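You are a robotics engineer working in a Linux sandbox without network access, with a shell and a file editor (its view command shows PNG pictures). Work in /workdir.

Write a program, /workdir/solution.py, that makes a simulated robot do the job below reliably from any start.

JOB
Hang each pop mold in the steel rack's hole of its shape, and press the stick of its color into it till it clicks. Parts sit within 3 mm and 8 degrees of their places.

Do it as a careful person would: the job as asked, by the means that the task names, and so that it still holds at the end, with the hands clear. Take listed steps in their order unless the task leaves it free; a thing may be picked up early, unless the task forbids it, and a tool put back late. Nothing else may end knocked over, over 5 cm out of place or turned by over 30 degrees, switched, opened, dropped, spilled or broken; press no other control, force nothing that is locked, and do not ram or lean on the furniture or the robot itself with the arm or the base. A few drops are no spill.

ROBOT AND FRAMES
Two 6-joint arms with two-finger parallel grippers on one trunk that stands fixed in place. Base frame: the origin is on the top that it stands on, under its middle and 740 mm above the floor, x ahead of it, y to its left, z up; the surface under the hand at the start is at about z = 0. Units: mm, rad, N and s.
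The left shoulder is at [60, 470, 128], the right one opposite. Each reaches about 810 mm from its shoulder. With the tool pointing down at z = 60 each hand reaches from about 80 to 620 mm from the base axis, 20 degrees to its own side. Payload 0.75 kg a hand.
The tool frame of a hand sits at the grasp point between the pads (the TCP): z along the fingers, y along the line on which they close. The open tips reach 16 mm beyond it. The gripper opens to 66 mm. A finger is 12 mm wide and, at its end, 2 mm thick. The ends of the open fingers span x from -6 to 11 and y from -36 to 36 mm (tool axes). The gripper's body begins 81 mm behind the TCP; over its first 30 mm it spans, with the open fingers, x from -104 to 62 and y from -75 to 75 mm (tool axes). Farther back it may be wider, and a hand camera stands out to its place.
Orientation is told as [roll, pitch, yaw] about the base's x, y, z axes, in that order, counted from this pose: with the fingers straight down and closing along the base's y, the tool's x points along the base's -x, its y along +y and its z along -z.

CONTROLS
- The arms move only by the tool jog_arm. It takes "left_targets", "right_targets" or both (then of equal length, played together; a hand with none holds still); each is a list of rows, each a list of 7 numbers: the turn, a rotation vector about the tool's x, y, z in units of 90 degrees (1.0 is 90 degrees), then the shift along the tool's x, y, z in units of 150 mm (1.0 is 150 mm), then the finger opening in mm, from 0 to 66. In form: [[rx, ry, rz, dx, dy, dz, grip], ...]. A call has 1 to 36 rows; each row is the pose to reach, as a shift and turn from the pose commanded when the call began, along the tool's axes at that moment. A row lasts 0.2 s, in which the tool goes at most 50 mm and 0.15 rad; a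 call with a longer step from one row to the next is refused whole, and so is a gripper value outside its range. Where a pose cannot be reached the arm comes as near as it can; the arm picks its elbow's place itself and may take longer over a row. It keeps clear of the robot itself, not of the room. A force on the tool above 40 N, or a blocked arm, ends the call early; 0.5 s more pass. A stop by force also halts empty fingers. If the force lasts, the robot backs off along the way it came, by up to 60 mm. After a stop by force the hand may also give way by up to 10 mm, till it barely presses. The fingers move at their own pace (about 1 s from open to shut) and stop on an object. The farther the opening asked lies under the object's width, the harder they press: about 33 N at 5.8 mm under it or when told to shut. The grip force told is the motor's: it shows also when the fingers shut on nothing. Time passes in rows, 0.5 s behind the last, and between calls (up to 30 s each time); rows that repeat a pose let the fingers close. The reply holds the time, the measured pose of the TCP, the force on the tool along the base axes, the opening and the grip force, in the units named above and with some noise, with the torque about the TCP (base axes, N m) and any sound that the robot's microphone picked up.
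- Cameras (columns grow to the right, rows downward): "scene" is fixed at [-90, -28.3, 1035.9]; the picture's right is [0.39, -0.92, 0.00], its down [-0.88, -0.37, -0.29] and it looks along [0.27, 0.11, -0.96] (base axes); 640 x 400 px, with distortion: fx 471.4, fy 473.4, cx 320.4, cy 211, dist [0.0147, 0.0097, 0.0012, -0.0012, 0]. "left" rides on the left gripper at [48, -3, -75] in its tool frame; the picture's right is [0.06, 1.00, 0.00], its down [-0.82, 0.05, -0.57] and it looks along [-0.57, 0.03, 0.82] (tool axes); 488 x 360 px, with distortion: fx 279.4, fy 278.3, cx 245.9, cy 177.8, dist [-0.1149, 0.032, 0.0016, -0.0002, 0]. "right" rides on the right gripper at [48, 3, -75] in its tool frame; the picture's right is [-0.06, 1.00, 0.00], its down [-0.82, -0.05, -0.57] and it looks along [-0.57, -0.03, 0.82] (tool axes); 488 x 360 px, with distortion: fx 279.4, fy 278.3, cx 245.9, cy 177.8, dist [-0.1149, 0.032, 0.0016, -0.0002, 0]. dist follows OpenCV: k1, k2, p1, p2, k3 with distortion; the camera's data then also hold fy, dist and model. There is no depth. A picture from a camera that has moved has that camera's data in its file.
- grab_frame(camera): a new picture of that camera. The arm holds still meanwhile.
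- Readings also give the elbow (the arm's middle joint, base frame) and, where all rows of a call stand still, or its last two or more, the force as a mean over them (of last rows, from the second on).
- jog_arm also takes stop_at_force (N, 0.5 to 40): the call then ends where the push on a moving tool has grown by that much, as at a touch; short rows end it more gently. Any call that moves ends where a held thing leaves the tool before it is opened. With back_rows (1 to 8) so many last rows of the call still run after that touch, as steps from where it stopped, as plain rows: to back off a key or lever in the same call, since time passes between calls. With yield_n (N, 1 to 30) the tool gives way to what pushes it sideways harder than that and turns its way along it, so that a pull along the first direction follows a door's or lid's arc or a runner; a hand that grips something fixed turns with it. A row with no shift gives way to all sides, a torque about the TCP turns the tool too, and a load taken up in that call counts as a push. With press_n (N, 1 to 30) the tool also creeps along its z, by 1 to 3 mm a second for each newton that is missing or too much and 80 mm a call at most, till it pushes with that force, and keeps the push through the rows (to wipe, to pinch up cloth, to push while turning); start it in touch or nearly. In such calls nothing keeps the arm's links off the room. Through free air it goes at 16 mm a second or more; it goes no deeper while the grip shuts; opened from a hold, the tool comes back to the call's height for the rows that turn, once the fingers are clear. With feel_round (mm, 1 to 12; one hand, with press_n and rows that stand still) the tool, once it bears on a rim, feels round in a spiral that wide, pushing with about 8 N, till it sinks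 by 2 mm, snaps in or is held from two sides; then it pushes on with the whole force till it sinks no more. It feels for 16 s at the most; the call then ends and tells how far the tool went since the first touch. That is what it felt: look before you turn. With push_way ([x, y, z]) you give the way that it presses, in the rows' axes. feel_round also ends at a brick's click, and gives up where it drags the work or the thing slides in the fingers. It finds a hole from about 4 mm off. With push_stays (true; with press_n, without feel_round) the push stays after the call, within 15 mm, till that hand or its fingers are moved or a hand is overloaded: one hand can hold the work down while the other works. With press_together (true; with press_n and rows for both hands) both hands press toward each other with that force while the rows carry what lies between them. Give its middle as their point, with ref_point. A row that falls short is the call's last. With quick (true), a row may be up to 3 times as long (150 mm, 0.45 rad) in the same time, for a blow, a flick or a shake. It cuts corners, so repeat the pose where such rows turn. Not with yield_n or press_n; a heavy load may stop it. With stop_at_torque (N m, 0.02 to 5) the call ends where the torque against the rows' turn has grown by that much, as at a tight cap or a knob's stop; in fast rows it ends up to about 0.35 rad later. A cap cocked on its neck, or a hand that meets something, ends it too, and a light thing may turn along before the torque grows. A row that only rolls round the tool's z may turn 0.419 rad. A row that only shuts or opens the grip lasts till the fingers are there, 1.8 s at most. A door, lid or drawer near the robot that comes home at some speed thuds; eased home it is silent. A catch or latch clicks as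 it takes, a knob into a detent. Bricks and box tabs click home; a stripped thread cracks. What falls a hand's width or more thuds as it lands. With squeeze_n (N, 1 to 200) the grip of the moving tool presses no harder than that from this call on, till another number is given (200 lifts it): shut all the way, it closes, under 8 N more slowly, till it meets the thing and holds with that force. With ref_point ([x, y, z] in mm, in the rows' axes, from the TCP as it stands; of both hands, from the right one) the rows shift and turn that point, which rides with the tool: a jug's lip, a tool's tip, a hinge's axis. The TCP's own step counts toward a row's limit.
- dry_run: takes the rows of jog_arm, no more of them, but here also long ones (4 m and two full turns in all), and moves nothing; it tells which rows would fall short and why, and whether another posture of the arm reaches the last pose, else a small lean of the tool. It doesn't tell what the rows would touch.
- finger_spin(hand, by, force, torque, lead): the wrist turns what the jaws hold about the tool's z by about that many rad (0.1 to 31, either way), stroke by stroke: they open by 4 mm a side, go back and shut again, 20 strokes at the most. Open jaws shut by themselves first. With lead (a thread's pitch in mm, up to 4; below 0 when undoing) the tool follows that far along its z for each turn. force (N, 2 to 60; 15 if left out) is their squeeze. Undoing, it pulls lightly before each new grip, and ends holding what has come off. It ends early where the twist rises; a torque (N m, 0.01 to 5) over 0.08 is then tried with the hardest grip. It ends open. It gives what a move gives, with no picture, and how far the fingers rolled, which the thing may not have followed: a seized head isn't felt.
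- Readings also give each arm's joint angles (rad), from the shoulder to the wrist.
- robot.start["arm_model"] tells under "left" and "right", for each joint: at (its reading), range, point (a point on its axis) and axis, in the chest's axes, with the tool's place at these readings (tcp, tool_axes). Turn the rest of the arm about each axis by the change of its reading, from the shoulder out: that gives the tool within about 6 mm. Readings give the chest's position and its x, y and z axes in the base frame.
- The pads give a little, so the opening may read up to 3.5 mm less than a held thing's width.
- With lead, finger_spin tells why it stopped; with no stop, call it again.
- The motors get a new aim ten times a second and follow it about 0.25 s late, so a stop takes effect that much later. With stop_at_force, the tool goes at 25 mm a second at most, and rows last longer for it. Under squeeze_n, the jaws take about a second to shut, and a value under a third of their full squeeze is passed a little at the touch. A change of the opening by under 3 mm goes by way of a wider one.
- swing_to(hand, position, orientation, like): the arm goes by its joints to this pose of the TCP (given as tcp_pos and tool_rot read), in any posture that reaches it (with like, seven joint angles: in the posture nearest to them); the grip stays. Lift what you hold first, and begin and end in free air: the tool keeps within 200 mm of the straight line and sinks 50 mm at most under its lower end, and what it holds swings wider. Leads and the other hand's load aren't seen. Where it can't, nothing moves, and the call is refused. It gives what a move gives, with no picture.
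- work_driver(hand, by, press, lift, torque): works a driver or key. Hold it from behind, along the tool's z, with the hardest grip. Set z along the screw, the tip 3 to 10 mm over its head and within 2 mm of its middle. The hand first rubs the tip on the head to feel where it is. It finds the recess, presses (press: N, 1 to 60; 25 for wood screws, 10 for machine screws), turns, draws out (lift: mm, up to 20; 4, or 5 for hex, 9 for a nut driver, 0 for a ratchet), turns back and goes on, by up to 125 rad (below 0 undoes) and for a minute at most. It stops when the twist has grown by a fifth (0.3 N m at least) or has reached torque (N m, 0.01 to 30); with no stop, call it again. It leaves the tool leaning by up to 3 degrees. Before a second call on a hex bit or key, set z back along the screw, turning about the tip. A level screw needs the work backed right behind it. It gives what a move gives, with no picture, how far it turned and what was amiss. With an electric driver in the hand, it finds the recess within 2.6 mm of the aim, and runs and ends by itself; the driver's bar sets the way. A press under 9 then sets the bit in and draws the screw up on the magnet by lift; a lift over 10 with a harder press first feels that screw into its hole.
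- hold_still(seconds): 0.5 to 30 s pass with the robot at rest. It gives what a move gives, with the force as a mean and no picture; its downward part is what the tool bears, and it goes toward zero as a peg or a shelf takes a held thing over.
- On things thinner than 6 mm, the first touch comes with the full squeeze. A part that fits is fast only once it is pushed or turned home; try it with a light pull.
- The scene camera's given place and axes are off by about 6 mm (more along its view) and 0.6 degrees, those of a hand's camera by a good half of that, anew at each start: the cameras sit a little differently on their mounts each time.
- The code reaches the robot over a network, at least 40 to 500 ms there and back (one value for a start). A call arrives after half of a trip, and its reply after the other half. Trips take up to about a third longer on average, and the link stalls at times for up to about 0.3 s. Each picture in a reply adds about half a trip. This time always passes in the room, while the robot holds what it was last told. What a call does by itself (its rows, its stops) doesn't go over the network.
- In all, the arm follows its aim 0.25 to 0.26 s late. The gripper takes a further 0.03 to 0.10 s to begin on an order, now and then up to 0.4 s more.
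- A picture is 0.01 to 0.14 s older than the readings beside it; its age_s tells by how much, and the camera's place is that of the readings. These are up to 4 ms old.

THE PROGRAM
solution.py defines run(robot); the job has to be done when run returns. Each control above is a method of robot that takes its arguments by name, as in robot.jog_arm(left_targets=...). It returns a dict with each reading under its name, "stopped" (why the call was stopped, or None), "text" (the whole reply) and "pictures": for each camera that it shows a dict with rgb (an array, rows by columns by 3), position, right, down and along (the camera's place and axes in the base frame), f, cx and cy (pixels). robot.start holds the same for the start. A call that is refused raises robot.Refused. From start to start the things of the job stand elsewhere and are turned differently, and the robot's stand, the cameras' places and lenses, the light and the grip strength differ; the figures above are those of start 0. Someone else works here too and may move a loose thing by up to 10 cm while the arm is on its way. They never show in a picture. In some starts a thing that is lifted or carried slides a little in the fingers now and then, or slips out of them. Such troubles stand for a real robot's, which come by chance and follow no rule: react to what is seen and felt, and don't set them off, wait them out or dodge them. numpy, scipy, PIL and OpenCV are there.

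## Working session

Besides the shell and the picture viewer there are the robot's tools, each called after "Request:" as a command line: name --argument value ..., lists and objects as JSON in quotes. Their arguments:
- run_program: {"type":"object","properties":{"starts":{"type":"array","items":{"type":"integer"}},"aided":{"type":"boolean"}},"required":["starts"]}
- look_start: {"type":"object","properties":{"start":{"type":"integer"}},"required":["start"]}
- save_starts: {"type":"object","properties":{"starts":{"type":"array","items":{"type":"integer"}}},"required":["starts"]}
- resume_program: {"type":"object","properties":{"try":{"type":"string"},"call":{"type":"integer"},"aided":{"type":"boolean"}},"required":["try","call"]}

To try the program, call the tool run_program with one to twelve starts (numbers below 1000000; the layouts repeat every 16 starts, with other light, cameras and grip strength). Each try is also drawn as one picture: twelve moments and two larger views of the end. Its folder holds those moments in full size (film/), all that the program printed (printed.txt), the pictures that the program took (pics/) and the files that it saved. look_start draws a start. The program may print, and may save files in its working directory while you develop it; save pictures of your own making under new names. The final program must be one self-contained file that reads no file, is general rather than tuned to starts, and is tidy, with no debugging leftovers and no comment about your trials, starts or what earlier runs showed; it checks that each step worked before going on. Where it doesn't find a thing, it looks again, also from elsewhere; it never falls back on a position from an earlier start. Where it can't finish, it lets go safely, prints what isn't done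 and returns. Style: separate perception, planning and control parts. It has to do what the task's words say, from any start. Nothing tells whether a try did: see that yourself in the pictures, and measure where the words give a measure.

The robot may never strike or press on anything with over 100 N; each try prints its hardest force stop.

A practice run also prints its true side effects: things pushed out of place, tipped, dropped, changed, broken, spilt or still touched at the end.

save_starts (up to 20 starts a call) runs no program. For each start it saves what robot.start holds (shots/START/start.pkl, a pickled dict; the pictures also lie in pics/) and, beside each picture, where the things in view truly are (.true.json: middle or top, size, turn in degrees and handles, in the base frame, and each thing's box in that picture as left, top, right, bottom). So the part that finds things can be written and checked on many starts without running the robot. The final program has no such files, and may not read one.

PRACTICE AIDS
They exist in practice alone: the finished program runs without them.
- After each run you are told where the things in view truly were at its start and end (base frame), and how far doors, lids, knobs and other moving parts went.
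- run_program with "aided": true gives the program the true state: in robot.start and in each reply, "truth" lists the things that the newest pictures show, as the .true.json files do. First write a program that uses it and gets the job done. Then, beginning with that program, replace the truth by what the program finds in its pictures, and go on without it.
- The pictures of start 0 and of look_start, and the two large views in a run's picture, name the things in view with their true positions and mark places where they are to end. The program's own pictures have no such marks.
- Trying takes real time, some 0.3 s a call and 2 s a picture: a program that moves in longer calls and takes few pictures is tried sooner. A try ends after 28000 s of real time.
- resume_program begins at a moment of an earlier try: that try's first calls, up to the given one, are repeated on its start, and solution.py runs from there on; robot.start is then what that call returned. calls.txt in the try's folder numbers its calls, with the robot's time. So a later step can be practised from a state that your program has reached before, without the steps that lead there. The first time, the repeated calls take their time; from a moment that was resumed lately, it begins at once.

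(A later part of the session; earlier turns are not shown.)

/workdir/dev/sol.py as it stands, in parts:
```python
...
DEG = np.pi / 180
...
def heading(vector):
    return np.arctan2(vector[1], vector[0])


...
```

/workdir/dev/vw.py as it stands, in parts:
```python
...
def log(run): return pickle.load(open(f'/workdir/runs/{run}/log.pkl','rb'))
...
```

```bash
cd /workdir; cat src/a_geometry.py src/b_shapes.py
```

```text
"""Hang five pop molds in their rack and press each mold's stick home.

The program has five parts:
  geometry    rigid poses, the arms' kinematics, the shapes of the things
  perception  finds the things in pictures and calibrates the arms on the rack
  planning    chooses grasps, places and paths that touch nothing
  control     moves the soft arms along those paths
  job         the steps of the task, each one checked before the next

Units are mm and rad. A pose is a 4 x 4 matrix, in the base frame unless said otherwise.
"""
import copy
import itertools
from dataclasses import dataclass, field

import cv2
import numpy as np
from scipy.optimize import least_squares
from scipy.spatial import ConvexHull
from scipy.spatial.transform import Rotation

HANDS = ("left", "right")
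DEG = np.pi / 180


# =====================================================================================
# Geometry: poses
# =====================================================================================

def _turn_about(axis, angle):
    angle = np.asarray(angle, float)
    i, j = (axis + 1) % 3, (axis + 2) % 3
    out = np.zeros(angle.shape + (4, 4))
    out[..., axis, axis] = out[..., 3, 3] = 1
    out[..., i, i] = out[..., j, j] = np.cos(angle)
    out[..., j, i] = np.sin(angle)
    out[..., i, j] = -np.sin(angle)
    return out


def turn_x(angle):
    return _turn_about(0, angle)


def turn_y(angle):
    return _turn_about(1, angle)


def turn_z(angle):
    return _turn_about(2, angle)


def shift(x, y, z):
    x, y, z = np.broadcast_arrays(x, y, z)
    out = np.tile(np.eye(4), x.shape + (1, 1))
    out[..., :3, 3] = np.stack([x, y, z], -1)
    return out


def inverse(pose):
    return np.linalg.inv(pose)


def carry(pose, points):
    """Points (n x 3) given in a frame, as seen from outside it."""
    return points @ np.swapaxes(pose[..., :3, :3], -1, -2) + pose[..., None, :3, 3]


def to_pose(step):
    """The pose of a six-vector: rotation vector, then shift."""
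    out = np.eye(4)
    out[:3, :3] = cv2.Rodrigues(np.asarray(step[:3], float))[0]
    out[:3, 3] = step[3:]
    return out


def to_step(pose):
    return np.r_[Rotation.from_matrix(pose[:3, :3]).as_rotvec(), pose[:3, 3]]


def between(a, b, share):
    return a @ to_pose(share * to_step(inverse(a) @ b))


def apart(a, b):
    """Distance and angle between two poses."""
    step = to_step(inverse(a) @ b)
    return np.linalg.norm(step[3:]), np.linalg.norm(step[:3])


def moved(pose, offset):
    return shift(*offset) @ pose


def levelled(pose, z):
    """The level pose at that height with the same place and heading."""
    return shift(pose[0, 3], pose[1, 3], z) @ turn_z(heading(pose[:3, 0]))


def heading(vector):
    return np.arctan2(vector[1], vector[0])


def lean(pose):
    """Angle between a frame's z axis and the vertical."""
    return np.arccos(np.clip(pose[2, 2], -1, 1))


def unit(vectors):
    return vectors / np.maximum(np.linalg.norm(vectors, axis=-1, keepdims=True), 1e-9)


def other(hand):
    return HANDS[1 - HANDS.index(hand)]


DOWN = turn_y(np.pi)


# =====================================================================================
# Geometry: kinematics of one arm
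# =====================================================================================

class Kinematics:
    """A six-joint arm with a spherical wrist, built from the robot's own arm model."""

    JOINTS = [0, 1, 3, 4, 5, 6]

    def __init__(self, model, chest):
        points = np.array(model["point"], float)
        shoulder, elbow, wrist = points[1], points[3], points[5]
        self.shoulder = shoulder + chest
        self.upper = np.linalg.norm(elbow - shoulder)
        self.fore = np.linalg.norm(wrist - elbow)
        self.hand = np.linalg.norm(np.array(model["tcp"]) - wrist)
        self.sense = np.sign(model["axis"][0][2])
        self.side = np.sign(self.shoulder[1])
        swing = self.sense * model["at"][0]
        outward = (elbow - shoulder) @ [np.cos(swing), np.sin(swing), 0]
        self.crook = np.arctan2(outward, elbow[2] - shoulder[2]) - model["at"][1]
        self.low, self.high = np.array(model["range"], float)[self.JOINTS].T

    def links(self, q):
        """Frames of the upper arm, the forearm and the tool for joint angles (... x 6)."""
        q = np.asarray(q, float)
        upper = shift(*self.shoulder) @ turn_z(self.sense * q[..., 0]) @ turn_y(q[..., 1] + self.crook)
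        fore = upper @ shift(0, 0, self.upper) @ turn_y(q[..., 2] - self.crook)
        wrist = turn_z(self.sense * q[..., 3]) @ turn_y(q[..., 4]) @ turn_z(self.sense * q[..., 5])
        return upper, fore, fore @ shift(0, 0, self.fore) @ wrist @ shift(0, 0, self.hand)

    def tool(self, q):
        return self.links(q)[2]

    def solve(self, pose):
        """Joint angles for tool poses, elbow up and wrist unflipped; NaN where out of reach."""
        wrist = pose[..., :3, 3] - self.hand * pose[..., :3, 2] - self.shoulder
        swing = np.arctan2(wrist[..., 1], wrist[..., 0])
        cosine = ((wrist ** 2).sum(-1) - self.upper ** 2 - self.fore ** 2) / (2 * self.upper * self.fore)
        bend = np.arccos(np.where(np.abs(cosine) <= 1, cosine, np.nan))
        rise = (np.arctan2(np.hypot(wrist[..., 0], wrist[..., 1]), wrist[..., 2])
                - np.arctan2(self.fore * np.sin(bend), self.upper + self.fore * np.cos(bend)))
        rest = turn_y(-rise - bend) @ turn_z(-swing) @ pose
        return np.stack([self.sense * swing, rise - self.crook, bend + self.crook,
                         self.sense * np.arctan2(rest[..., 1, 2], rest[..., 0, 2]),
                         np.arccos(np.clip(rest[..., 2, 2], -1, 1)),
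                         self.sense * np.arctan2(rest[..., 2, 1], -rest[..., 2, 0])], -1)

    def leeway(self, q):
        """How far (rad) postures are from joint stops and singular postures; below 0: unusable."""
        low = np.maximum(self.low, [-1.9, -9, self.crook + 0.3, -2.2, 0.25, -9])
        high = np.minimum(self.high, [2.7, 9, 9, 2.2, 9, 9])
        return np.nan_to_num(np.minimum(q - low, high - q).min(-1), nan=-1.0)


# =====================================================================================
# Geometry: shapes of the things
# =====================================================================================

COLOURS = ("purple", "red", "orange", "green", "yellow")      # in the order of the leaflet
HUES = dict(purple=272, red=359, orange=24, green=125, yellow=46)
SYMMETRY = dict(purple=3, red=24, orange=6, green=2, yellow=4)

# Two reaches each of: the rack's hole, the mold's top and foot, its cavity's top and floor.
CUTS = dict(purple=((19.8, 15.5), (19.8, 13.8), (16.9, 11.1), (15.3, 11.9), (16.5, 10.6)),
            red=((19.9, 19.9), (19.2, 19.2), (14.8, 14.8), (15.3, 15.3), (14.2, 14.2)),
            orange=((19.4, 19.4), (18.4, 18.4), (15.5, 15.5), (14.9, 14.9), (13.4, 13.4)),
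            green=((23.5, 15.3), (22.3, 14.8), (18.2, 10.5), (18.3, 11.5), (16.8, 10.6)),
            yellow=((17.6, 21.7), (16.4, 21.0), (14.1, 19.0), (13.6, 16.9), (12.1, 16.2)))

RACK_TOP, HOLE_PITCH, BLOCK_TOP = 72.0, 64.0, 52.0
COLLAR_RADIUS, COLLAR_DEPTH, MOLD_DEPTH = 25.0, 18.0, 82.0
CAP_RADIUS, CAP_TOP, PLUG_DEPTH, HANDLE_TOP, BLADE_DEPTH = 27.0, 4.0, 6.0, 45.8, 49.8
HANDLE_HALF, BLADE_HALF = (10.8, 6.3), (5.9, 1.4)
LEAFLET_LEAN = 27 * DEG
OPEN = 66.0                  # the fingers' widest gap
FINGERTIP = 16.5             # how far they reach along the tool's z
PINCH = (2.5, 0.0, 8.0)      # the middle of their tips' pads, in the tool's frame


def polygon(reaches):
    """The convex outline whose sides, at evenly spread directions, lie that far from the middle."""
    angles = np.arange(len(reaches)) * 2 * np.pi / len(reaches)
    normals = np.c_[np.cos(angles), np.sin(angles)]
    return np.array([np.linalg.solve(normals[[i - 1, i]], [reaches[i - 1], reaches[i]])
                     for i in range(len(reaches))])


def ellipse(a, b=None, corners=36):
    angles = np.arange(corners) * 2 * np.pi / corners
    return np.c_[a * np.cos(angles), (b or a) * np.sin(angles)]


def rectangle(a, b, bevel=0.0):
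    if not bevel:
        return np.array([[a, -b], [a, b], [-a, b], [-a, -b]], float)
    corner = (a + b - bevel) / np.sqrt(2)
    return polygon([a, corner, b, corner] * 2)


def section(colour, reaches):
    """The outline that goes with a colour: triangle, circle, hexagon, oval or square."""
    if colour in ("red", "green"):
        return ellipse(*reaches, corners=24)
    return polygon(reaches * 4) if colour == "yellow" else polygon(reaches * 3) @ [[0, 1], [-1, 0]]


def ring(outline, z):
    return np.c_[outline, np.full(len(outline), float(z))]


class Solid:
    """A convex body, given by its corners."""

    def __init__(self, *rings):
        self.corners = np.vstack(rings)
        self.planes = np.unique(np.round(ConvexHull(self.corners).equations, 5), axis=0)
        self.low, self.high = self.corners.min(0), self.corners.max(0)

    def blocks(self, eye, points, margin):
        """Which sight lines from the eye to the points pass through the body, grown by margin."""
        start = self.planes[:, :3] @ eye + self.planes[:, 3] - margin
        slope = (points - eye) @ self.planes[:, :3].T
        crossing = -start / np.where(np.abs(slope) < 1e-9, 1e-9, slope)
        enters = np.where(slope < 0, crossing, 0).max(1)
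        leaves = np.where(slope >= 0, crossing, 1).min(1)
        return np.maximum(enters, 0) < np.minimum(leaves, 1)

    def distance(self, points, horizon):
        """How far points are outside the body, at the least; rough beyond the horizon."""
        gaps = np.linalg.norm(np.maximum(np.maximum(self.low - points, points - self.high), 0), axis=1)
        close = gaps < horizon
        nearest = (points[close] @ self.planes[:, :3].T + self.planes[:, 3]).max(1)
        gaps[close] = np.where(gaps[close] > 0, np.maximum(gaps[close], nearest), nearest)
        return gaps


def box(x, y, z):
    return Solid(np.array(list(itertools.product(x, y, z)), float))


def cylinder(radius, bottom, top, corners=12):
    return Solid(ring(ellipse(radius, corners=corners), bottom), ring(ellipse(radius, corners=corners), top))


def finger_solids(gap):
    """The two fingers in the tool's frame: for each, the tapering tip and the knuckle."""
    tip = np.array([[7.5, 0, 16.5], [7.5, 1.6, 16.5], [-2.3, 0, 16.5], [-2.3, 1.6, 16.5],
                    [21, 0, -50], [21, 31, -50], [-26, 7, -50], [-26, 31, -50]])
    knuckle = np.array(list(itertools.product((-28, 27), (3, 34), (-81, -40))), float)
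    return [Solid((corners + [0, gap / 2, 0]) * [1, side, 1]) for side in (-1, 1) for corners in (tip, knuckle)]


def hole(colour):
    """A hole's frame in the rack's frame."""
    return shift(HOLE_PITCH * (COLOURS.index(colour) - 2), 0, 0)


# The rack's and the block's origins are the middles of their top faces; the leaflet's is the
# middle of its foot, with y to its back.
FURNITURE = dict(
    rack=[box((-170, 170), (-40, 40), (-3, 0)), box((-170, 170), (-50, 50), (-RACK_TOP, 3 - RACK_TOP)),
          box((-170, -158), (-40, 40), (-RACK_TOP, 0)), box((158, 170), (-40, 40), (-RACK_TOP, 0))],
    block=[box((-95, 95), (-58, 58), (-BLOCK_TOP, 0))],
    leaflet=[Solid(ring(rectangle(215, 100) + [0, 95], 0), ring(rectangle(215, 10) + [0, 138], 270))],
    carton=[cylinder(90, 0, 180)])

# The parts of the robot that never move: the camera's mast and the arms' feet, with the room it keeps round these.
STAND = [(np.eye(4), cylinder(52, 0, 45)), (np.eye(4), cylinder(34, 0, 110)), (np.eye(4), cylinder(24, 0, 700)),
         (np.eye(4), box((-90, 110), (-110, 110), (540, 800)))] + [
    (shift(60, 470 * side, 0), solid) for side in (-1, 1)
    for solid in (cylinder(118, 0, 32), cylinder(85, 0, 98), cylinder(56, 0, 170), box((-200, 0), (-65, 65), (0, 70)))]

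# The room that a parked arm takes up.
PARKED = {hand: (shift(60, 460 * side, 0), box((-60, 320), (-90, 90), (290, 540))) for hand, side in zip(HANDS, (1, -1))}


class Mold:
    """Its origin is the middle of its rim, z up, turned like its hole."""

    def __init__(self, colour):
        self.colour, self.name, self.symmetry = colour, f"{colour} mold", SYMMETRY[colour]
        _, top, foot, ledge, floor = (section(colour, reaches) for reaches in CUTS[colour])
        collar, lip = ellipse(COLLAR_RADIUS), ellipse(COLLAR_RADIUS - 0.5)
        self.solids = [Solid(ring(lip, 0), ring(collar, -0.5), ring(collar, -COLLAR_DEPTH)),
                       Solid(ring(top, -COLLAR_DEPTH), ring(foot, -MOLD_DEPTH))]
        self.openings = [ring(ellipse(21.9), 0), ring(ledge, -15), ring(floor, -79.5)]
        self.middle = np.array([0, 0, -35.0])
        self.rolls = np.arange(0, 360 / self.symmetry, 20) * DEG
        self.hull = np.vstack([ring(ellipse(COLLAR_RADIUS, corners=12), z) for z in (0, -COLLAR_DEPTH)]
                              + [ring(ellipse(20, corners=8), z) for z in (-40, -60, -MOLD_DEPTH)])
        self.crown = self.hull[:24]          # the part of it that shows when it is home
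        self.at_home = self                  # what to look for then
        self.standing, self.lying = rest(self, np.eye(4)), rest(self, turn_x(82 * DEG))
        self.rests = [(1.0, self.standing), (0.8, rest(self, turn_x(np.pi)))]
        self.rests += [(0.85, pose) for pose in HEADINGS @ self.lying]


class Stick:
    """Its origin is the middle of its cap's underside, z along the handle, x along the handle's width."""

    def __init__(self, colour):
        self.colour, self.name, self.symmetry = colour, f"{colour} stick", 2
        cap, lip = ellipse(CAP_RADIUS), ellipse(CAP_RADIUS - 0.5)
        handle, blade = rectangle(*HANDLE_HALF, bevel=2.5), rectangle(*BLADE_HALF)
        self.solids = [Solid(ring(lip, 0), ring(cap, 0.5), ring(cap, CAP_TOP - 0.5), ring(lip, CAP_TOP)),
                       Solid(ring(ellipse(21.5), 0), ring(ellipse(21.5), 1 - PLUG_DEPTH),
                             ring(ellipse(20.5), -PLUG_DEPTH)),
                       Solid(ring(handle, CAP_TOP), ring(handle, HANDLE_TOP - 2.5),
                             ring(rectangle(*np.subtract(HANDLE_HALF, 2.5)), HANDLE_TOP)),
                       Solid(ring(blade, -PLUG_DEPTH), ring(blade, -BLADE_DEPTH))]
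        self.openings = []
        self.middle = np.array([0, 0, 3.0])
        self.rolls = np.arange(0, 180, 30) * DEG
        self.hull = np.vstack([ring(ellipse(CAP_RADIUS, corners=12), 2), ring(handle[::2], HANDLE_TOP),
                               ring(blade, -BLADE_DEPTH), [[0, 0, -25], [0, 0, 25]]])
        self.crown = self.hull[:16]
        self.at_home = copy.copy(self)       # cap and handle, on top of the mold's collar
        self.at_home.solids = [self.solids[0], self.solids[2], MOLDS[colour].solids[0]]
        edgeways = turn_z(np.pi / 2)
        self.on_handle = [rest(self, turn_x(116.3 * DEG)), rest(self, turn_x(109.5 * DEG) @ edgeways)]
        self.on_blade = [rest(self, turn_x(63 * DEG)), rest(self, turn_x(68 * DEG) @ edgeways)]
        self.rests = [(0.95, pose) for pose in HEADINGS[:12:3] @ shift(0, 0, PLUG_DEPTH)]
        for odds, lying in zip((1.0, 0.9, 0.97), self.on_handle + self.on_blade):
            self.rests += [(odds, pose) for pose in HEADINGS @ lying]


HEADINGS = turn_z(np.arange(24) * 15 * DEG)


def rest(part, turned):
    """The pose in which a part, turned like that, touches the table."""
    return moved(turned, (0, 0, -min(carry(turned, solid.corners)[:, 2].min() for solid in part.solids)))


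MOLDS = {colour: Mold(colour) for colour in COLOURS}
STICKS = {colour: Stick(colour) for colour in COLOURS}
PARTS = [*MOLDS.values(), *STICKS.values()]
```

```bash
cd /workdir; cat src/e_parts.py src/f_world.py
```

```text
# =====================================================================================
# Perception: molds and sticks
# =====================================================================================

def part_edges(view, part, pose, spacing):
    """The edges of a part that the camera would see: its contours and, for a mold, its inside."""
    eye = (inverse(pose) @ view.pose)[:3, 3]
    groups = []
    for solid in part.solids:
        local = carry(inverse(view.pose) @ pose, solid.corners)
        flat = local[:, :2] / np.maximum(local[:, 2:], 1.0)
        hull = cv2.convexHull(flat.astype(np.float32), returnPoints=False)[:, 0]
        edges = Edges.along(solid.corners[hull], spacing, outline=True)
        shown = np.ones(len(edges), bool)
        for rest in part.solids:
            if rest is not solid and len(edges):
                shown &= ~rest.blocks(eye, edges.points, 0.3)
                edges.outline &= ~rest.blocks(eye, eye + 4 * (edges.points - eye), 0.0)
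        groups.append(edges[shown])
    if eye[2] > 0:
        for depth, line in enumerate(part.openings):
            edges = Edges.along(line, spacing)
            for nearer in part.openings[:depth]:
                share = (nearer[0, 2] - eye[2]) / (edges.points[:, 2] - eye[2])
                edges = edges[within(nearer, eye + share[:, None] * (edges.points - eye), 0.8)]
            groups.append(edges)
    return Edges.join(groups)


def within(outline, points, margin):
    """Which points lie inside a convex, anticlockwise outline by more than the margin."""
    sides = unit(np.roll(outline, -1, 0) - outline)
    offsets = points[:, None] - outline
    return (sides[:, 0] * offsets[..., 1] - sides[:, 1] * offsets[..., 0] > margin).all(1)


def fit_part(view, part, pose, prior, reaches, screens=()):
    spacing = max(2.0, 3 * np.linalg.norm(pose[:3, 3] - view.pose[:3, 3]) / view.focal[0])
    own = view.mask(part.colour)
    foreign = cv2.erode(((view.labels >= 0) & ~own).astype(np.float32), np.ones((5, 5)))

    def model(trial):
        edges = part_edges(view, part, trial, spacing)
        covered = sample(foreign, view.project(edges.points, trial)[None])[0] > 0.5
        return edges[view.unscreened(edges.points, trial, screens) & ~covered]

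    fit = fit_edges(view, model, pose, prior, reaches, own.astype(np.float32), bleed=0.4)
    fit.share = fit.count / max(len(part_edges(view, part, fit.pose, spacing)), 1)
    return fit


def resting_prior(part, pose):
    """A prior that says how a part in about this pose must rest: level, or on its flange and one end."""
    if min(lean(pose), np.pi - lean(pose)) < 6 * DEG:
        loose = near(pose, 20 * DEG, 8.0)
        return lambda trial: np.r_[loose(trial), trial[:2, 2] / (0.15 * DEG)]

    def lows(trial):
        heights = [(solid.corners @ trial[2, :3]).min() + trial[2, 3] for solid in part.solids]
        return np.array([heights[0], min(heights[1:])])

    top = min((0.0, BLOCK_TOP, RACK_TOP), key=lambda z: abs(lows(pose)[0] - z))
    loose = near(pose, 12 * DEG, 10.0)
    return lambda trial: np.r_[loose(trial), (lows(trial) - top) / 2.5, np.diff(lows(trial)) / 0.15]


def track_part(view, part, pose, screens=()):
    """Refine a pose that is nearly right. The part is taken to be at rest, unless the picture says otherwise."""
    reaches = (8, 6, 4, 3, 2, 2)
    free = fit_part(view, part, pose, near(pose, 8 * DEG, 8.0), reaches, screens)
    settled = fit_part(view, part, pose, resting_prior(part, pose), reaches, screens)
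    return settled if settled.support > 0.9 * free.support else free


def refine_guesses(view, part, guesses, screens=()):
    """The best fit from rough poses whose turn about the part's own axis is unknown."""
    rough = [fit_part(view, part, trial, near(trial, (DEG, DEG, 8 * DEG), 15), (10, 7, 4), screens)
             for guess in guesses for trial in guess @ turn_z(part.rolls)]
    rough.sort(key=lambda fit: -fit.support * fit.quality)
    fits = [track_part(view, part, fit.pose, screens) for fit in rough[:3]]
    return max(fits, key=lambda fit: fit.support * fit.quality, default=None)


def silhouette_guesses(view, part, own, tops):
    """Resting poses whose silhouettes best cover patches of a mask, best first, with their scores.

    tops(spot) gives the heights of what the part could rest on there.
    """
    hidden = np.zeros(own.shape, np.uint8)
    for pose, solid, _ in view.screens:
        view.paint(hidden, pose, [solid])
    worth = np.where(own, 1.0, np.where(view.labels == View.NEUTRAL, -1.0, -0.4) * (hidden == 0)).astype(np.float32)
    best = []
    for pixel, spot, area in patches(view, own, 40.0):
        if 350 < area < 25000:
            kept = []
            guesses = patch_guesses(view, part, worth, pixel, spot, area, tops(spot))
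            for score, pose in sorted(guesses, key=lambda guess: -guess[0]):
                if len(kept) < 4 and not any(alike(pose, known, 20, 25 * DEG) for _, known in kept):
                    kept.append((score, pose))
            best += kept
    return sorted(best, key=lambda guess: -guess[0])


def patch_guesses(view, part, worth, pixel, spot, area, heights):
    """Slide the silhouette of each resting pose over one patch."""
    size, margin, per_mm = 130, 22, 0.55
    scale = per_mm * np.linalg.norm(spot - view.pose[:3, 3]) / view.focal[0]
    origin = pixel - size / 2 / scale
    matrix = np.c_[scale * np.eye(2), (0.5 - origin) * scale - 0.5]
    window = cv2.warpAffine(cv2.GaussianBlur(worth, (0, 0), 0.4 / scale), matrix, (size, size))
    for (odds, resting), height in itertools.product(part.rests, heights):
        if carry(resting, part.hull)[:, 2].min() + height < -10:
            continue
        middle = carry(resting, part.middle[None])[0]
        spot = view.at_height(pixel, middle[2] + height)
        pose = moved(resting, spot - middle)
        stencil = view.paint(np.zeros((size - 2 * margin,) * 2, np.uint8), pose, part.solids,
                             origin + margin / scale, scale).astype(np.float32)
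        _, score, _, corner = cv2.minMaxLoc(cv2.matchTemplate(window, stencil, cv2.TM_CCORR))
        found = view.at_height(pixel + (np.array(corner) - margin) / scale, spot[2])
        if found is not None:
            covered = max(stencil.sum(), 1)
            score *= odds * (0.9 if height and lean(pose) > 0.1 else 1)
            yield score / np.clip(area * per_mm ** 2, covered, 1.6 * covered), moved(pose, found - spot)


def alike(a, b, distance, angle):
    """Whether two poses of a part have about the same place and axis."""
    return np.linalg.norm(a[:3, 3] - b[:3, 3]) < distance and a[:3, 2] @ b[:3, 2] > np.cos(angle)


def bears_out(view, part, pose, screens=()):
    """Whether a picture has the part's colour where a pose puts it, as far as that is in sight."""
    points = part.hull * (0.8, 0.8, 0.9)
    pixels = view.project(points[view.unscreened(points, pose, screens)], pose)
    return len(pixels) < 3 or sample(view.mask(part.colour).astype(np.float32), pixels[None]).mean() > 0.55


def measure_grasp(view, tool, hold):
    """Where a held part really sits: the tool's pose in its frame, or None if it is not seen."""
    expected = tool @ inverse(hold.grasp)
    pinch = tool @ shift(*PINCH)

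    def tried(swing, slide):
        start = pinch @ shift(0, 0, slide) @ turn_y(swing) @ inverse(pinch) @ expected
        carrier = inverse(start) @ pinch
        loose = near(start @ carrier, (2.5 * DEG, 8 * DEG, 6 * DEG), (4, 0.7, 4))
        return fit_part(view, hold.part, start, lambda pose: loose(pose @ carrier), (14, 10, 6, 4, 3, 2, 2))

    fit = tried(0, 0)
    if fit.quality < 0.65:
        fits = [fit] + [tried(swing * DEG, slide) for swing in (-36, -24, -12, 0, 12, 24, 36) for slide in (-4, 3, 10)]
        fit = max(fits, key=lambda trial: trial.support * trial.quality)
    return inverse(fit.pose) @ tool if fit.quality > 0.45 and fit.support > 15 else None


# =====================================================================================
# Perception: what is known of the room
# =====================================================================================

@dataclass
class Hold:
    """A part in a hand, and the tool's pose in the part's frame."""
    hand: str
    part: object
    grasp: np.ndarray
    width: float
    refusals: int = 0        # how often it did not go down into its place


class World:
    """Where each thing was last seen."""

    MOVED_AT_MOST = 150.0

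    def __init__(self):
        self.furniture = {}          # name -> pose
        self.poses = {}              # part -> pose; none for a part that is held or lost
        self.measured = set()        # parts whose pose comes from a close look
        self.placed = set()          # parts that were seen to be home
        self.dead_ends = []          # (part, spot) where a close look did not find it
        self.hold = None
        self.wall = 580.0            # nothing may reach farther left than this

    def home(self, part):
        """Where a part belongs."""
        seat = self.furniture["rack"] @ hole(part.colour) @ shift(0, 0, COLLAR_DEPTH)
        mold = MOLDS[part.colour]
        if isinstance(part, Stick) and mold in self.placed:
            seat[:3, 3] = self.poses[mold][:3, 3]
        return seat

    def seated(self, part):
        """Whether a part is roughly at its home."""
        return part in self.poses and alike(self.poses[part], self.home(part), 12, 14 * DEG)

    def misfit(self, part):
        """How far a part is from home: sideways, upwards, in lean and in turn."""
        offset, sector = inverse(self.home(part)) @ self.poses[part], 2 * np.pi / part.symmetry
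        turn = (heading(offset[:3, 0]) + sector / 2) % sector - sector / 2
        return np.abs([np.hypot(*offset[:2, 3]), offset[2, 3], lean(offset), turn])

    def solids(self, without=()):
        """(pose, solid) of everything on the table."""
        things = [(pose, FURNITURE[name]) for name, pose in self.furniture.items() if name not in without]
        things += [(pose, part.solids) for part, pose in self.poses.items() if part not in without]
        return STAND + [(pose, solid) for pose, solids in things for solid in solids]

    def screens(self, spot, without=()):
        """What may hide things near a spot."""
        return [(pose, solid, 1.5) for pose, solid in self.solids(without)
                if solid.distance(carry(inverse(pose), spot[None]), 0)[0] < 220]

    def forget(self, part):
        self.poses.pop(part, None)
        self.measured.discard(part)
        self.placed.discard(part)

    def note(self, part, pose, measured):
        self.poses[part] = pose
        (self.measured.add if measured else self.measured.discard)(part)
        self.wall = max(self.wall, pose[1, 3] + 105)

    def move_rack(self, pose):
        """The rack is seen at this pose; what hangs in it has gone along."""
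        for part in [part for part in PARTS if self.seated(part)]:
            self.poses[part] = pose @ inverse(self.furniture["rack"]) @ self.poses[part]
        self.furniture["rack"] = pose

    def tops(self, spot):
        """Heights that a part near this spot could rest at; none where the spot is a print."""
        def local(name):
            return carry(inverse(self.furniture[name]), spot[None])[0] if name in self.furniture else np.full(3, 1e4)

        if (abs(local("leaflet")[0]) < 260 and local("leaflet")[1] > -3) or np.hypot(*local("carton")[:2]) < 130:
            return []
        heights = [0.0]
        if (np.abs(local("block")[:2]) < (150, 110)).all() or "block" not in self.furniture:
            heights.append(BLOCK_TOP)
        if (np.abs(local("rack")[:2]) < (200, 80)).all():
            heights += [RACK_TOP, RACK_TOP + COLLAR_DEPTH]
        return heights

    def unexplained(self, view, colour, known, margin):
        """The pixels of a colour that none of the known parts, nor the held one, accounts for."""
        taken = np.zeros(view.labels.shape, np.uint8)
        for part in known:
            view.paint(taken, self.poses[part], part.solids)
        if view.load is not None:
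            view.paint(taken, *view.load)
        return view.mask(colour) & (cv2.dilate(taken, np.ones((2 * margin + 1,) * 2)) == 0)

    def loose(self, colour):
        """The parts of a colour that are neither home nor in a hand."""
        return [part for part in (MOLDS[colour], STICKS[colour])
                if part not in self.placed and not (self.hold and self.hold.part is part)]

    def survey_furniture(self, view, known=()):
        """Look for the furniture in a picture from afar, except what is known; tells what it found."""
        finders = dict(rack=find_rack, block=find_block, leaflet=find_leaflet, carton=find_carton)
        found = {name: pose for name, find in finders.items() if name not in known and (pose := find(view)) is not None}
        self.furniture.update(found)
        return set(found)

    def rack_from_afar(self, view):
        """The rack's pose in a picture from afar, or None."""
        colours = [colour for colour in COLOURS if self.seated(MOLDS[colour])]
        return find_filled_rack(view, self.furniture["rack"], colours) if colours else find_rack(view)

    def survey_from_afar(self, view):
        """Give lost parts a rough pose, by their silhouettes."""
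        def fresh(part, pose):
            return not any(part is missed and np.linalg.norm(pose[:2, 3] - spot[:2]) < 45
                           for missed, spot in self.dead_ends)

        def separate(choice):
            middles = [carry(pose, part.middle[None]) for _, part, pose in choice if pose is not None]
            return len(middles) < 2 or np.linalg.norm(middles[0] - middles[1]) > 45

        for colour in COLOURS:
            own = self.unexplained(view, colour, [part for part in self.poses if part.colour == colour], 5)
            options = [[(0.25, part, None)] + [(score, part, pose) for score, pose
                                               in silhouette_guesses(view, part, own, self.tops) if fresh(part, pose)]
                       for part in self.loose(colour) if part not in self.poses]
            choices = filter(separate, itertools.product(*options))
            for _, part, pose in max(choices, key=lambda choice: sum(option[0] for option in choice)):
                if pose is not None:
                    self.note(part, pose, measured=False)

    def survey_closely(self, view):
        """Measure the loose parts that a hand's picture shows well, and tell which they are."""
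        self.follow_block(view)
        seen = set()
        for colour in COLOURS:
            wanted = self.loose(colour)
            known = [part for part in self.placed if part.colour == colour]
            while wanted:
                own = self.unexplained(view, colour, known, 7)
                fits = {part: fit for part in wanted if (fit := self.measure(view, part, own))}
                if not fits:
                    break
                part = max(fits, key=lambda candidate: fits[candidate].support * fits[candidate].quality)
                self.note(part, fits[part].pose, measured=True)
                wanted.remove(part)
                known.append(part)
                seen.add(part)
            for part in wanted:
                if part in self.poses and any(alike(self.poses[part], self.poses[other_part], 40, np.pi)
                                              for other_part in seen if other_part.colour == colour):
                    self.forget(part)
        return seen

    def measure(self, view, part, own):
        """A convincing fit of a part to the unexplained pixels of its colour, or None."""
        last = self.poses[part] if part in self.measured else None

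        def tops(spot):
            in_range = last is None or np.linalg.norm(spot[:2] - last[:2, 3]) < self.MOVED_AT_MOST
            return self.tops(spot) if in_range and np.linalg.norm(spot - view.pose[:3, 3]) < 420 else []

        def convincing(fit, quality):
            return fit is not None and fit.quality > quality and fit.share > 0.45

        if own.sum() < 300:
            return None
        if last is not None:
            fit = track_part(view, part, last, self.screens(last[:3, 3], [part]))
            if convincing(fit, 0.66):
                return fit
        guesses = [pose for score, pose in silhouette_guesses(view, part, own, tops)[:4] if score > 0.2]
        if not guesses:
            return None
        rough = [other_part for other_part in PARTS if other_part not in self.measured]
        fit = refine_guesses(view, part, guesses, self.screens(guesses[0][:3, 3], [part, *rough]))
        return fit if convincing(fit, 0.48) and (isinstance(part, Mold) or self.could_stand(fit.pose)) else None

    def could_stand(self, pose):
        """A stick is upright only where something holds it up."""
        return lean(pose) > 30 * DEG or any(abs(pose[2, 3] - PLUG_DEPTH / 2 - top) < 9
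                                            for top in self.tops(pose[:3, 3]) if top)

    def follow_block(self, view):
        if "block" in self.furniture:
            block = self.furniture["block"]
            fit = fit_plate(view, BLOCK_EDGES, block, near(block, (0.5 * DEG, 0.5 * DEG, 3 * DEG), (12, 12, 1)),
                            (18, 12, 8, 5, 3, 2), self.screens(block[:3, 3], ["block"]))
            if fit.support > 35 and fit.quality > 0.6:
                self.furniture["block"] = levelled(fit.pose, BLOCK_TOP)

    def sight_hole(self, view, colour):
        """Measure the rack in a close look at one of its holes; tells whether that hole is there, and open."""
        rack = self.furniture["rack"]
        screens = self.screens(rack[:3, 3], ["rack"])
        fit = fit_plate(view, RACK_EDGES, rack, near(rack, 0.4 * DEG, (2, 2, 1)), (6, 4, 3, 2, 2), screens)
        if fit.quality < 0.7:
            fits = [fit_plate(view, RACK_EDGES, start, near(start, (0.4 * DEG, 0.4 * DEG, 2 * DEG), (6, 6, 1)),
                              (10, 6, 4, 3, 2, 2), screens) for start in scattered(rack)]
            fit = max([fit, *fits], key=lambda trial: trial.support)
        rim = fit_plate(view, HOLE_EDGES[colour], fit.pose, near(fit.pose, 0.05 * DEG, 0.3), (2,), screens)
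        if min(fit.quality, rim.quality) < 0.5 or fit.support < 22:
            return False
        self.move_rack(levelled(fit.pose, fit.pose[2, 3]))
        return True

    def sight_seated(self, view, part):
        """Measure a part that should be at its home; tells whether it is about there."""
        pose = self.poses[part]
        screens = self.screens(pose[:3, 3], [part, MOLDS[part.colour]])
        fit = track_part(view, part.at_home, pose, screens)
        if fit.quality < 0.65:
            anew = refine_guesses(view, part.at_home, scattered(pose), screens)
            fit = max(fit, anew, key=lambda trial: trial.support)
        if fit.quality < 0.52 or not alike(fit.pose, pose, 16, 16 * DEG) or (self.home(part) - fit.pose)[2, 3] > 8:
            return False
        drift = (fit.pose - pose)[:3, 3] * (1, 1, 0)
        if part in self.placed and np.linalg.norm(drift) > 4:
            self.move_rack(moved(self.furniture["rack"], drift))
        self.note(part, fit.pose, measured=True)
        return True
```

```bash
cd /workdir; ls runs/011_start30 | head; cat runs/011_start30/say.txt | cut -c1-260; cat runs/011_start30/printed.txt | tail; tail -8 runs/011_start30/calls.txt | cut -c1-400; cat dev/dbg.py
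```

```text
calls.txt
film
film.png
log.pkl
pics
printed.txt
say.txt
solution.py
5 cal right 229 0.88 [-1.6  0.6 -2.1 -6.3 -2.   3.9]
8 cal right 181 0.92 [ 0.2 -0.7 -0.1  2.5  1.9  2.8]
11 cal right 147 0.89 [-0.2 -0.3 -0.1 -0.  -0.4 -0.1]
14 cal right 182 0.92 [-0.   0.4 -0.2  0.2  1.   0.8]
17 cal right 151 0.9 [ 0.5 -0.1  0.2  0.5  0.6 -0.3]
20 cal right 133 0.95 [ 0.2 -0.1 -0.1  0.1  0.2 -0.8]
22 cal right 145 0.92 [-0.1 -0.  -0.2 -0.1  0.4  0.1]
22 calibrated [190.9 -61.9  72. ] [-0.   0.   0.4  1.5 -0.2 -2.1  0.  -0.  -0.3  6.8 -2.7  3.6  0.  -0.1 -0.  -0.  -0.   0.4]
26 cal left 163 0.91 [-0.8  0.8 -2.6 -2.8 -7.3  2.2]
29 cal left 158 0.9 [ 1.3  0.1  0.2  0.3  1.  -2.6]
33 cal left 137 0.85 [-0.4  0.4  0.2  0.4 -0.6 -0.1]
36 cal left 104 0.9 [-0.  -0.  -0.2 -0.  -0.7  0.5]
39 cal left 116 0.86 [ 0.2 -0.1 -0.2  0.4  0.1  0.3]
42 cal left 159 0.92 [-0.2  0.1 -0.1  0.1 -0.  -0. ]
44 cal left 190 0.9 [ 0.2  0.1 -0.1  0.  -0.2  0. ]
44 calibrated [195.4 -63.4  72. ] [ 0.5  0.1  0.  -1.  -0.1  2.8 -0.1 -0.1 -0.  -2.2  3.2 -3.3  0.   0.1 -0.  -0.2  0.1 -0. ]
48 HEARD/STOP None stopped in row 8 (left hand): the arm was blocked (upper arm on something outside); the commanded pose is now the measured one
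50 real 189 cpu 15 sim 175.1 placed 0
Not done: the purple mold was not seen in its place.
Not done: the red mold was not seen in its place.
Not done: the orange mold was not seen in its place.
Not done: the green mold was not seen in its place.
Not done: the yellow mold was not seen in its place.
Not done: the purple stick was not seen in its place.
Not done: the red stick was not seen in its place.
Not done: the orange stick was not seen in its place.
Not done: the green stick was not seen in its place.
Not done: the yellow stick was not seen in its place.
43 159.3 s jog_arm
44 159.5 s grab_frame
45 166.0 s jog_arm
46 166.1 s grab_frame
47 168.2 s grab_frame
48 172.4 s jog_arm
49 175.1 s jog_arm
50 175.3 s grab_frame


# ---- dev only
import pickle, time, traceback
np.set_printoptions(precision=1, suppress=True, linewidth=250)
LOG = []
JOB = []
VIEWS = []
TRUTH = {}
def trace(*words):
    with open('say.txt', 'a') as f:
        print(len(LOG), *[round(float(w), 2) if isinstance(w, float) else w for w in words], file=f)
        if words[0] == 'SETBACK' and not words[2].startswith(('Setback', 'Impasse')): print(traceback.format_exc(), file=f)
class Tap:
    def __init__(s, robot): s.r = robot; s.start = robot.start; s.Refused = robot.Refused
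    def __getattr__(s, name):
        def call(**k):
            r = getattr(s.r, name)(**k)
            e = dict(r); pics = e.pop('pictures', None)
            if name != 'grab_frame': e.pop('truth', None)
            for t in r.get('truth', []): TRUTH[t['name']] = t
            LOG.append((name, k, e))
            if r.get('heard') or r.get('stopped'): trace('HEARD/STOP', r.get('heard'), r.get('stopped'))
            if name == 'jog_arm' and 'out of reach' in r['text']: trace('REACH', [l for l in r['text'].split('\n') if 'out of reach' in l])
            if name == 'dry_run' and 'every row' not in r['text']: trace('dry', r['text'][:170])
            if name == 'grab_frame' and JOB:
                job = JOB[0]; w = job.world; hand = k['camera']; p = pics[hand]
                tool = None if hand == 'scene' else job.tool(hand)
                VIEWS.append(dict(n=len(LOG), hand=hand, p=p, tool=tool, gap=None if tool is None else job.rig.gap(hand),
                      pose=job.scene_error @ View(p).told if tool is None else tool @ job.calibration.seat(hand), furniture=dict(w.furniture),
                      poses={q.name: x for q, x in w.poses.items()}, measured=[q.name for q in w.measured], placed=[q.name for q in w.placed],
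                      hold=w.hold and (w.hold.hand, w.hold.part.name, w.hold.grasp, w.hold.width)))
            return r
        return call
_init = Worker.__init__
def _logged_init(self, robot):
    _init(self, robot); JOB.append(self)
Worker.__init__ = _logged_init
_run = run
def run(robot):
    t0 = time.time()
    try:
        _run(Tap(robot))
        robot = JOB[0].rig.picture('scene')
    except Exception:
        trace(traceback.format_exc()); print(traceback.format_exc()[-600:])
    finally:
        c = JOB[0].calibration
        pickle.dump(dict(log=LOG, views=VIEWS, errors=c.errors, seats=c.seats, truth=TRUTH, start={k: v for k, v in JOB[0].rig.robot.start.items()}), open('log.pkl', 'wb'))
        trace('real', round(time.time() - t0), 'cpu', round(time.process_time()), 'sim', JOB[0].rig.state['time'], 'placed', len(JOB[0].world.placed))
```

```bash
cd /workdir; cat dev/lg.py dev/vw.py dev/slim.py dev/ed.py dev/build.py; cat lsttruth.py
```

```text
import pickle,numpy as np,sys
np.set_printoptions(precision=1,suppress=True,linewidth=250)
d=pickle.load(open(f'/workdir/runs/{sys.argv[1]}/log.pkl','rb')); L=d['log']
for i in range(int(sys.argv[2]),min(int(sys.argv[3]),len(L))):
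    n,k,e=L[i]
    if n=='grab_frame': print(i,'pic',k['camera']); continue
    if n=='dry_run': print(i,'dry',e['text'][:100]); continue
    hh='left' if 'left_targets' in k else 'right'
    rows=k[hh+'_targets']
    print(i,hh[0],len(rows),np.array(rows[-1])*[90,90,90,150,150,150,1],'p',e[hh+'_tcp_pos'],'F',e[hh+'_contact_force'],'g',e[hh+'_finger_gap'],*([e[hh+'_joint angles']] if len(sys.argv)>4 else []),{a:b for a,b in k.items() if 'targets' not in a and a!='push_way'} or '',*[l[:150] for l in e['text'].split('\n') if not l.startswith(('left_','right_','time','chest','truth','left joints','right joints'))])
# offline: rebuild logged views and worlds
from off import *
BY={p.name:p for p in PARTS}
def log(run): return pickle.load(open(f'/workdir/runs/{run}/log.pkl','rb'))
def rebuild(e):
    v=View(e['p'],e['pose']); w=World()
    if e['hand']!='scene': v.screens=[(e['tool'],s,2.0) for s in finger_solids(e['gap'])]
    w.furniture=dict(e['furniture']); w.poses={BY[n]:x for n,x in e['poses'].items()}; w.measured={BY[n] for n in e['measured']}; w.placed={BY[n] for n in e['placed']}
    if e['hold']:
        h,n,g,wd=e['hold']; w.hold=Hold(h,BY[n],g,wd)
        if h==e['hand']: v.load=(e['tool']@inverse(g),BY[n].solids)
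    return v,w
def draw(im,v,part,pose,s,c=(255,255,255)):
    e=part_edges(v,part,pose,2.0); px=v.project(e.points,pose); dots(im,px[v.inside(px)],s,c,0)
def picture(e,s=1.3,known=True):
    v,w=rebuild(e); im=show(v,s)
    if known:
        for p,x in w.poses.items():
            if carry(inverse(v.pose),x[None,:3,3])[0,2]>30: draw(im,v,p,x,s)
        if v.load: draw(im,v,w.hold.part,v.load[0],s,(0,255,255))
    cv2.putText(im,f"{e['n']} {e['hand']}",(4,16),0,0.55,(0,0,255),2); return im
if __name__=='__main__':
    d=log(sys.argv[1]); V={e['n']:e for e in d['views']}; ns=[int(a) for a in sys.argv[2:]]
    ims=[picture(V[min(V,key=lambda k:abs(k-n))],1.3 if len(ns)<=4 else 0.87) for n in ns]
    ims=[cv2.resize(i,ims[0].shape[1::-1]) for i in ims]
    cv2.imwrite('/workdir/view/a.png',grid(ims,2 if len(ns)<=4 else 3))
# list views of a run
from vw import *
d=log(sys.argv[1]); a,b=int(sys.argv[2]),int(sys.argv[3])
for e in d['views']:
    if a<=e['n']<=b: print(e['n'],e['hand'],np.round(e['pose'][:3,3]),e['hold'] and e['hold'][1])
import glob
def _path(f): return f if '/' in f else glob.glob('/workdir/src/'+f+'*')[0]
def sub(f,a,b):
    f=_path(f); s=open(f).read(); assert s.count(a)==1,(f,s.count(a),a); open(f,'w').write(s.replace(a,b))
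def cut(f,a,b,new):
    f=_path(f); s=open(f).read(); assert s.count(a)==1,(f,s.count(a),a); i=s.index(a); j=s.index(b,i) if b else len(s); open(f,'w').write(s[:i]+new+s[j:])
import glob,sys
txt=''.join(open(f).read() for f in sorted(glob.glob('/workdir/src/*.py')))
open('/workdir/dev/sol.py','w').write(txt)
if len(sys.argv)>1:
    extra='' if sys.argv[1]=='final' else ''.join(open('/workdir/dev/'+a).read() for a in sys.argv[1:])
    open('/workdir/solution.py','w').write(txt+extra)
import json,sys,pickle,glob
for s in sys.argv[1:]:
    T={}
    for c in ['scene','left','right']:
        for t in json.load(open(f'shots/{s}/pics/000_{c}.true.json'))['things']: T[t['name']]=t
    d=pickle.load(open(f'shots/{s}/start.pkl','rb'))
    print('==',s,'shoulders',d['arm_model']['left']['point'][1],d['arm_model']['right']['point'][1],d['chest position'],'cam',d['pictures']['scene']['position'],d['pictures']['scene']['f'])
    for n,t in sorted(T.items(),key=lambda kv:kv[0].split()[-1]):
        ex={k:v for k,v in t.items() if k not in('name','centre','size','yaw','tilt','foot_top_z','box')}
        print(f"  {n[:16]:16s}",[int(x) for x in t['centre']],int(t['yaw']),t['tilt'], ex if ex else '', end=';')
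    print()
```

```bash
cd /workdir/dev; python3 lg.py 011_start30 43 51 q; cd ..; python3 lsttruth.py 14; cd dev; python3 - <<'E'
from vw import *
d=log('011_start30')
for e in d['views']:
    if e['n']>=44: print(e['n'],e['hand'],{k:np.round(v[:3,3]).tolist()+[round(heading(v[:3,0])/DEG)] for k,v in e['furniture'].items()})
print(d['start']['arm_model']['left']['point'][1])
for n,t in d['truth'].items(): print(n,t['centre'],t['size'],t['yaw'])
E
```

```text
43 pic left
44 l 25 [ -19.5  -38.2  -10.6  240.7  383.8 -244.6   66. ] p [268.3, 451.5, 313.8] F [1.0, -1.8, 0.6] g 66.0 [0.045, -0.447, 0.0, 1.716, 0.047, 1.88, 0.01] 
45 pic scene
46 pic scene
47 l 12 [  -1.7    1.2   51.3   87.4 -163.3    3.3   66. ] p [220.8, 335.8, 314.7] F [-1.0, -1.7, -0.7] g 66.0 [0.679, -0.443, 0.0, 1.71, 0.019, 1.885, 0.038]  the left upper arm leant on something, up to 19 N stops so far: 1 stopped in row 8 (left hand): the arm was blocked (upper arm on something outside); the commanded pose is now the measured one
48 l 10 [  0.1  -1.1 -34.4  29.4 119.1  -5.5  66. ] p [269.8, 449.2, 317.3] F [-0.1, -0.7, -1.7] g 66.0 [0.077, -0.44, 0.0, 1.698, 0.024, 1.887, 0.038]  the left upper arm leant on something, up to 5 N stops so far: 1
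49 pic scene
== 14 shoulders [60.0, 470.0, 0.0] [60.0, -470.0, 0.0] [-0.1, -0.2, 128.1] cam [   9.7 -338.  1235.6] 382.4
  drying block     [245, -405, 26] -90 0 ;  ice pop leaflet  [633, 18, 133] -85 0 ;  red pop mold     [107, 236, 41] 143 0 ;  yellow pop mold  [387, -109, 41] 43 0 ;  green pop mold   [275, 252, 41] 122 0 ;  purple pop mold  [429, 202, 41] -4 0 ;  orange pop mold  [169, 340, 41] -20 0 ;  steel mold rack  [197, -64, 36] 79 0 ;  red pop stick    [96, -199, 27] 152 116 ;  yellow pop stick [489, -564, 27] -98 116 ;  green pop stick  [357, -409, 27] 171 116 ;  purple pop stick [310, -521, 27] -64 116 ;  orange pop stick [413, -321, 27] -82 116 ;
44 left {'rack': [195.0, -63.0, 72.0, 79], 'block': [250.0, -409.0, 52.0, -90], 'leaflet': [548.0, -4.0, 0.0, -85], 'carton': [682.0, 389.0, 0.0, 0]}
46 scene {'rack': [195.0, -63.0, 72.0, 79], 'block': [250.0, -409.0, 52.0, -90], 'leaflet': [548.0, -4.0, 0.0, -85], 'carton': [682.0, 389.0, 0.0, 0]}
47 scene {'rack': [195.0, -63.0, 72.0, 79], 'block': [243.0, -406.0, 52.0, -90], 'leaflet': [543.0, -3.0, 0.0, -85], 'carton': [679.0, 389.0, 0.0, 0]}
50 scene {'rack': [195.0, -63.0, 72.0, 79], 'block': [243.0, -406.0, 52.0, -90], 'leaflet': [543.0, -3.0, 0.0, -85], 'carton': [679.0, 389.0, 0.0, 0]}
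[60.0, 470.0, 0.0]
steel mold rack [197.0, -63.0, 36.0] [340.0, 100.0, 72.0] 79.0
red pop mold [107.0, 236.0, 41.0] [50.0, 50.0, 82.0] 143.0
yellow pop mold [387.0, -109.0, 41.0] [50.0, 50.0, 82.0] 43.0
green pop mold [275.0, 252.0, 41.0] [50.0, 50.0, 82.0] 122.0
purple pop mold [429.0, 202.0, 41.0] [50.0, 50.0, 82.0] -4.0
orange pop mold [168.0, 341.0, 41.0] [50.0, 50.0, 82.0] -20.0
red pop stick [96.0, -199.0, 27.0] [54.0, 54.0, 96.0] 152.0
yellow pop stick [490.0, -564.0, 27.0] [54.0, 54.0, 96.0] -98.0
green pop stick [357.0, -409.0, 27.0] [54.0, 54.0, 96.0] 171.0
purple pop stick [310.0, -521.0, 27.0] [54.0, 54.0, 96.0] -64.0
orange pop stick [413.0, -321.0, 27.0] [54.0, 54.0, 96.0] -82.0
drying block [245.0, -405.0, 26.0] [190.0, 116.0, 52.0] -90.0
ice pop leaflet [633.0, 18.0, 133.0] [420.0, 193.0, 265.0] -85.0
```

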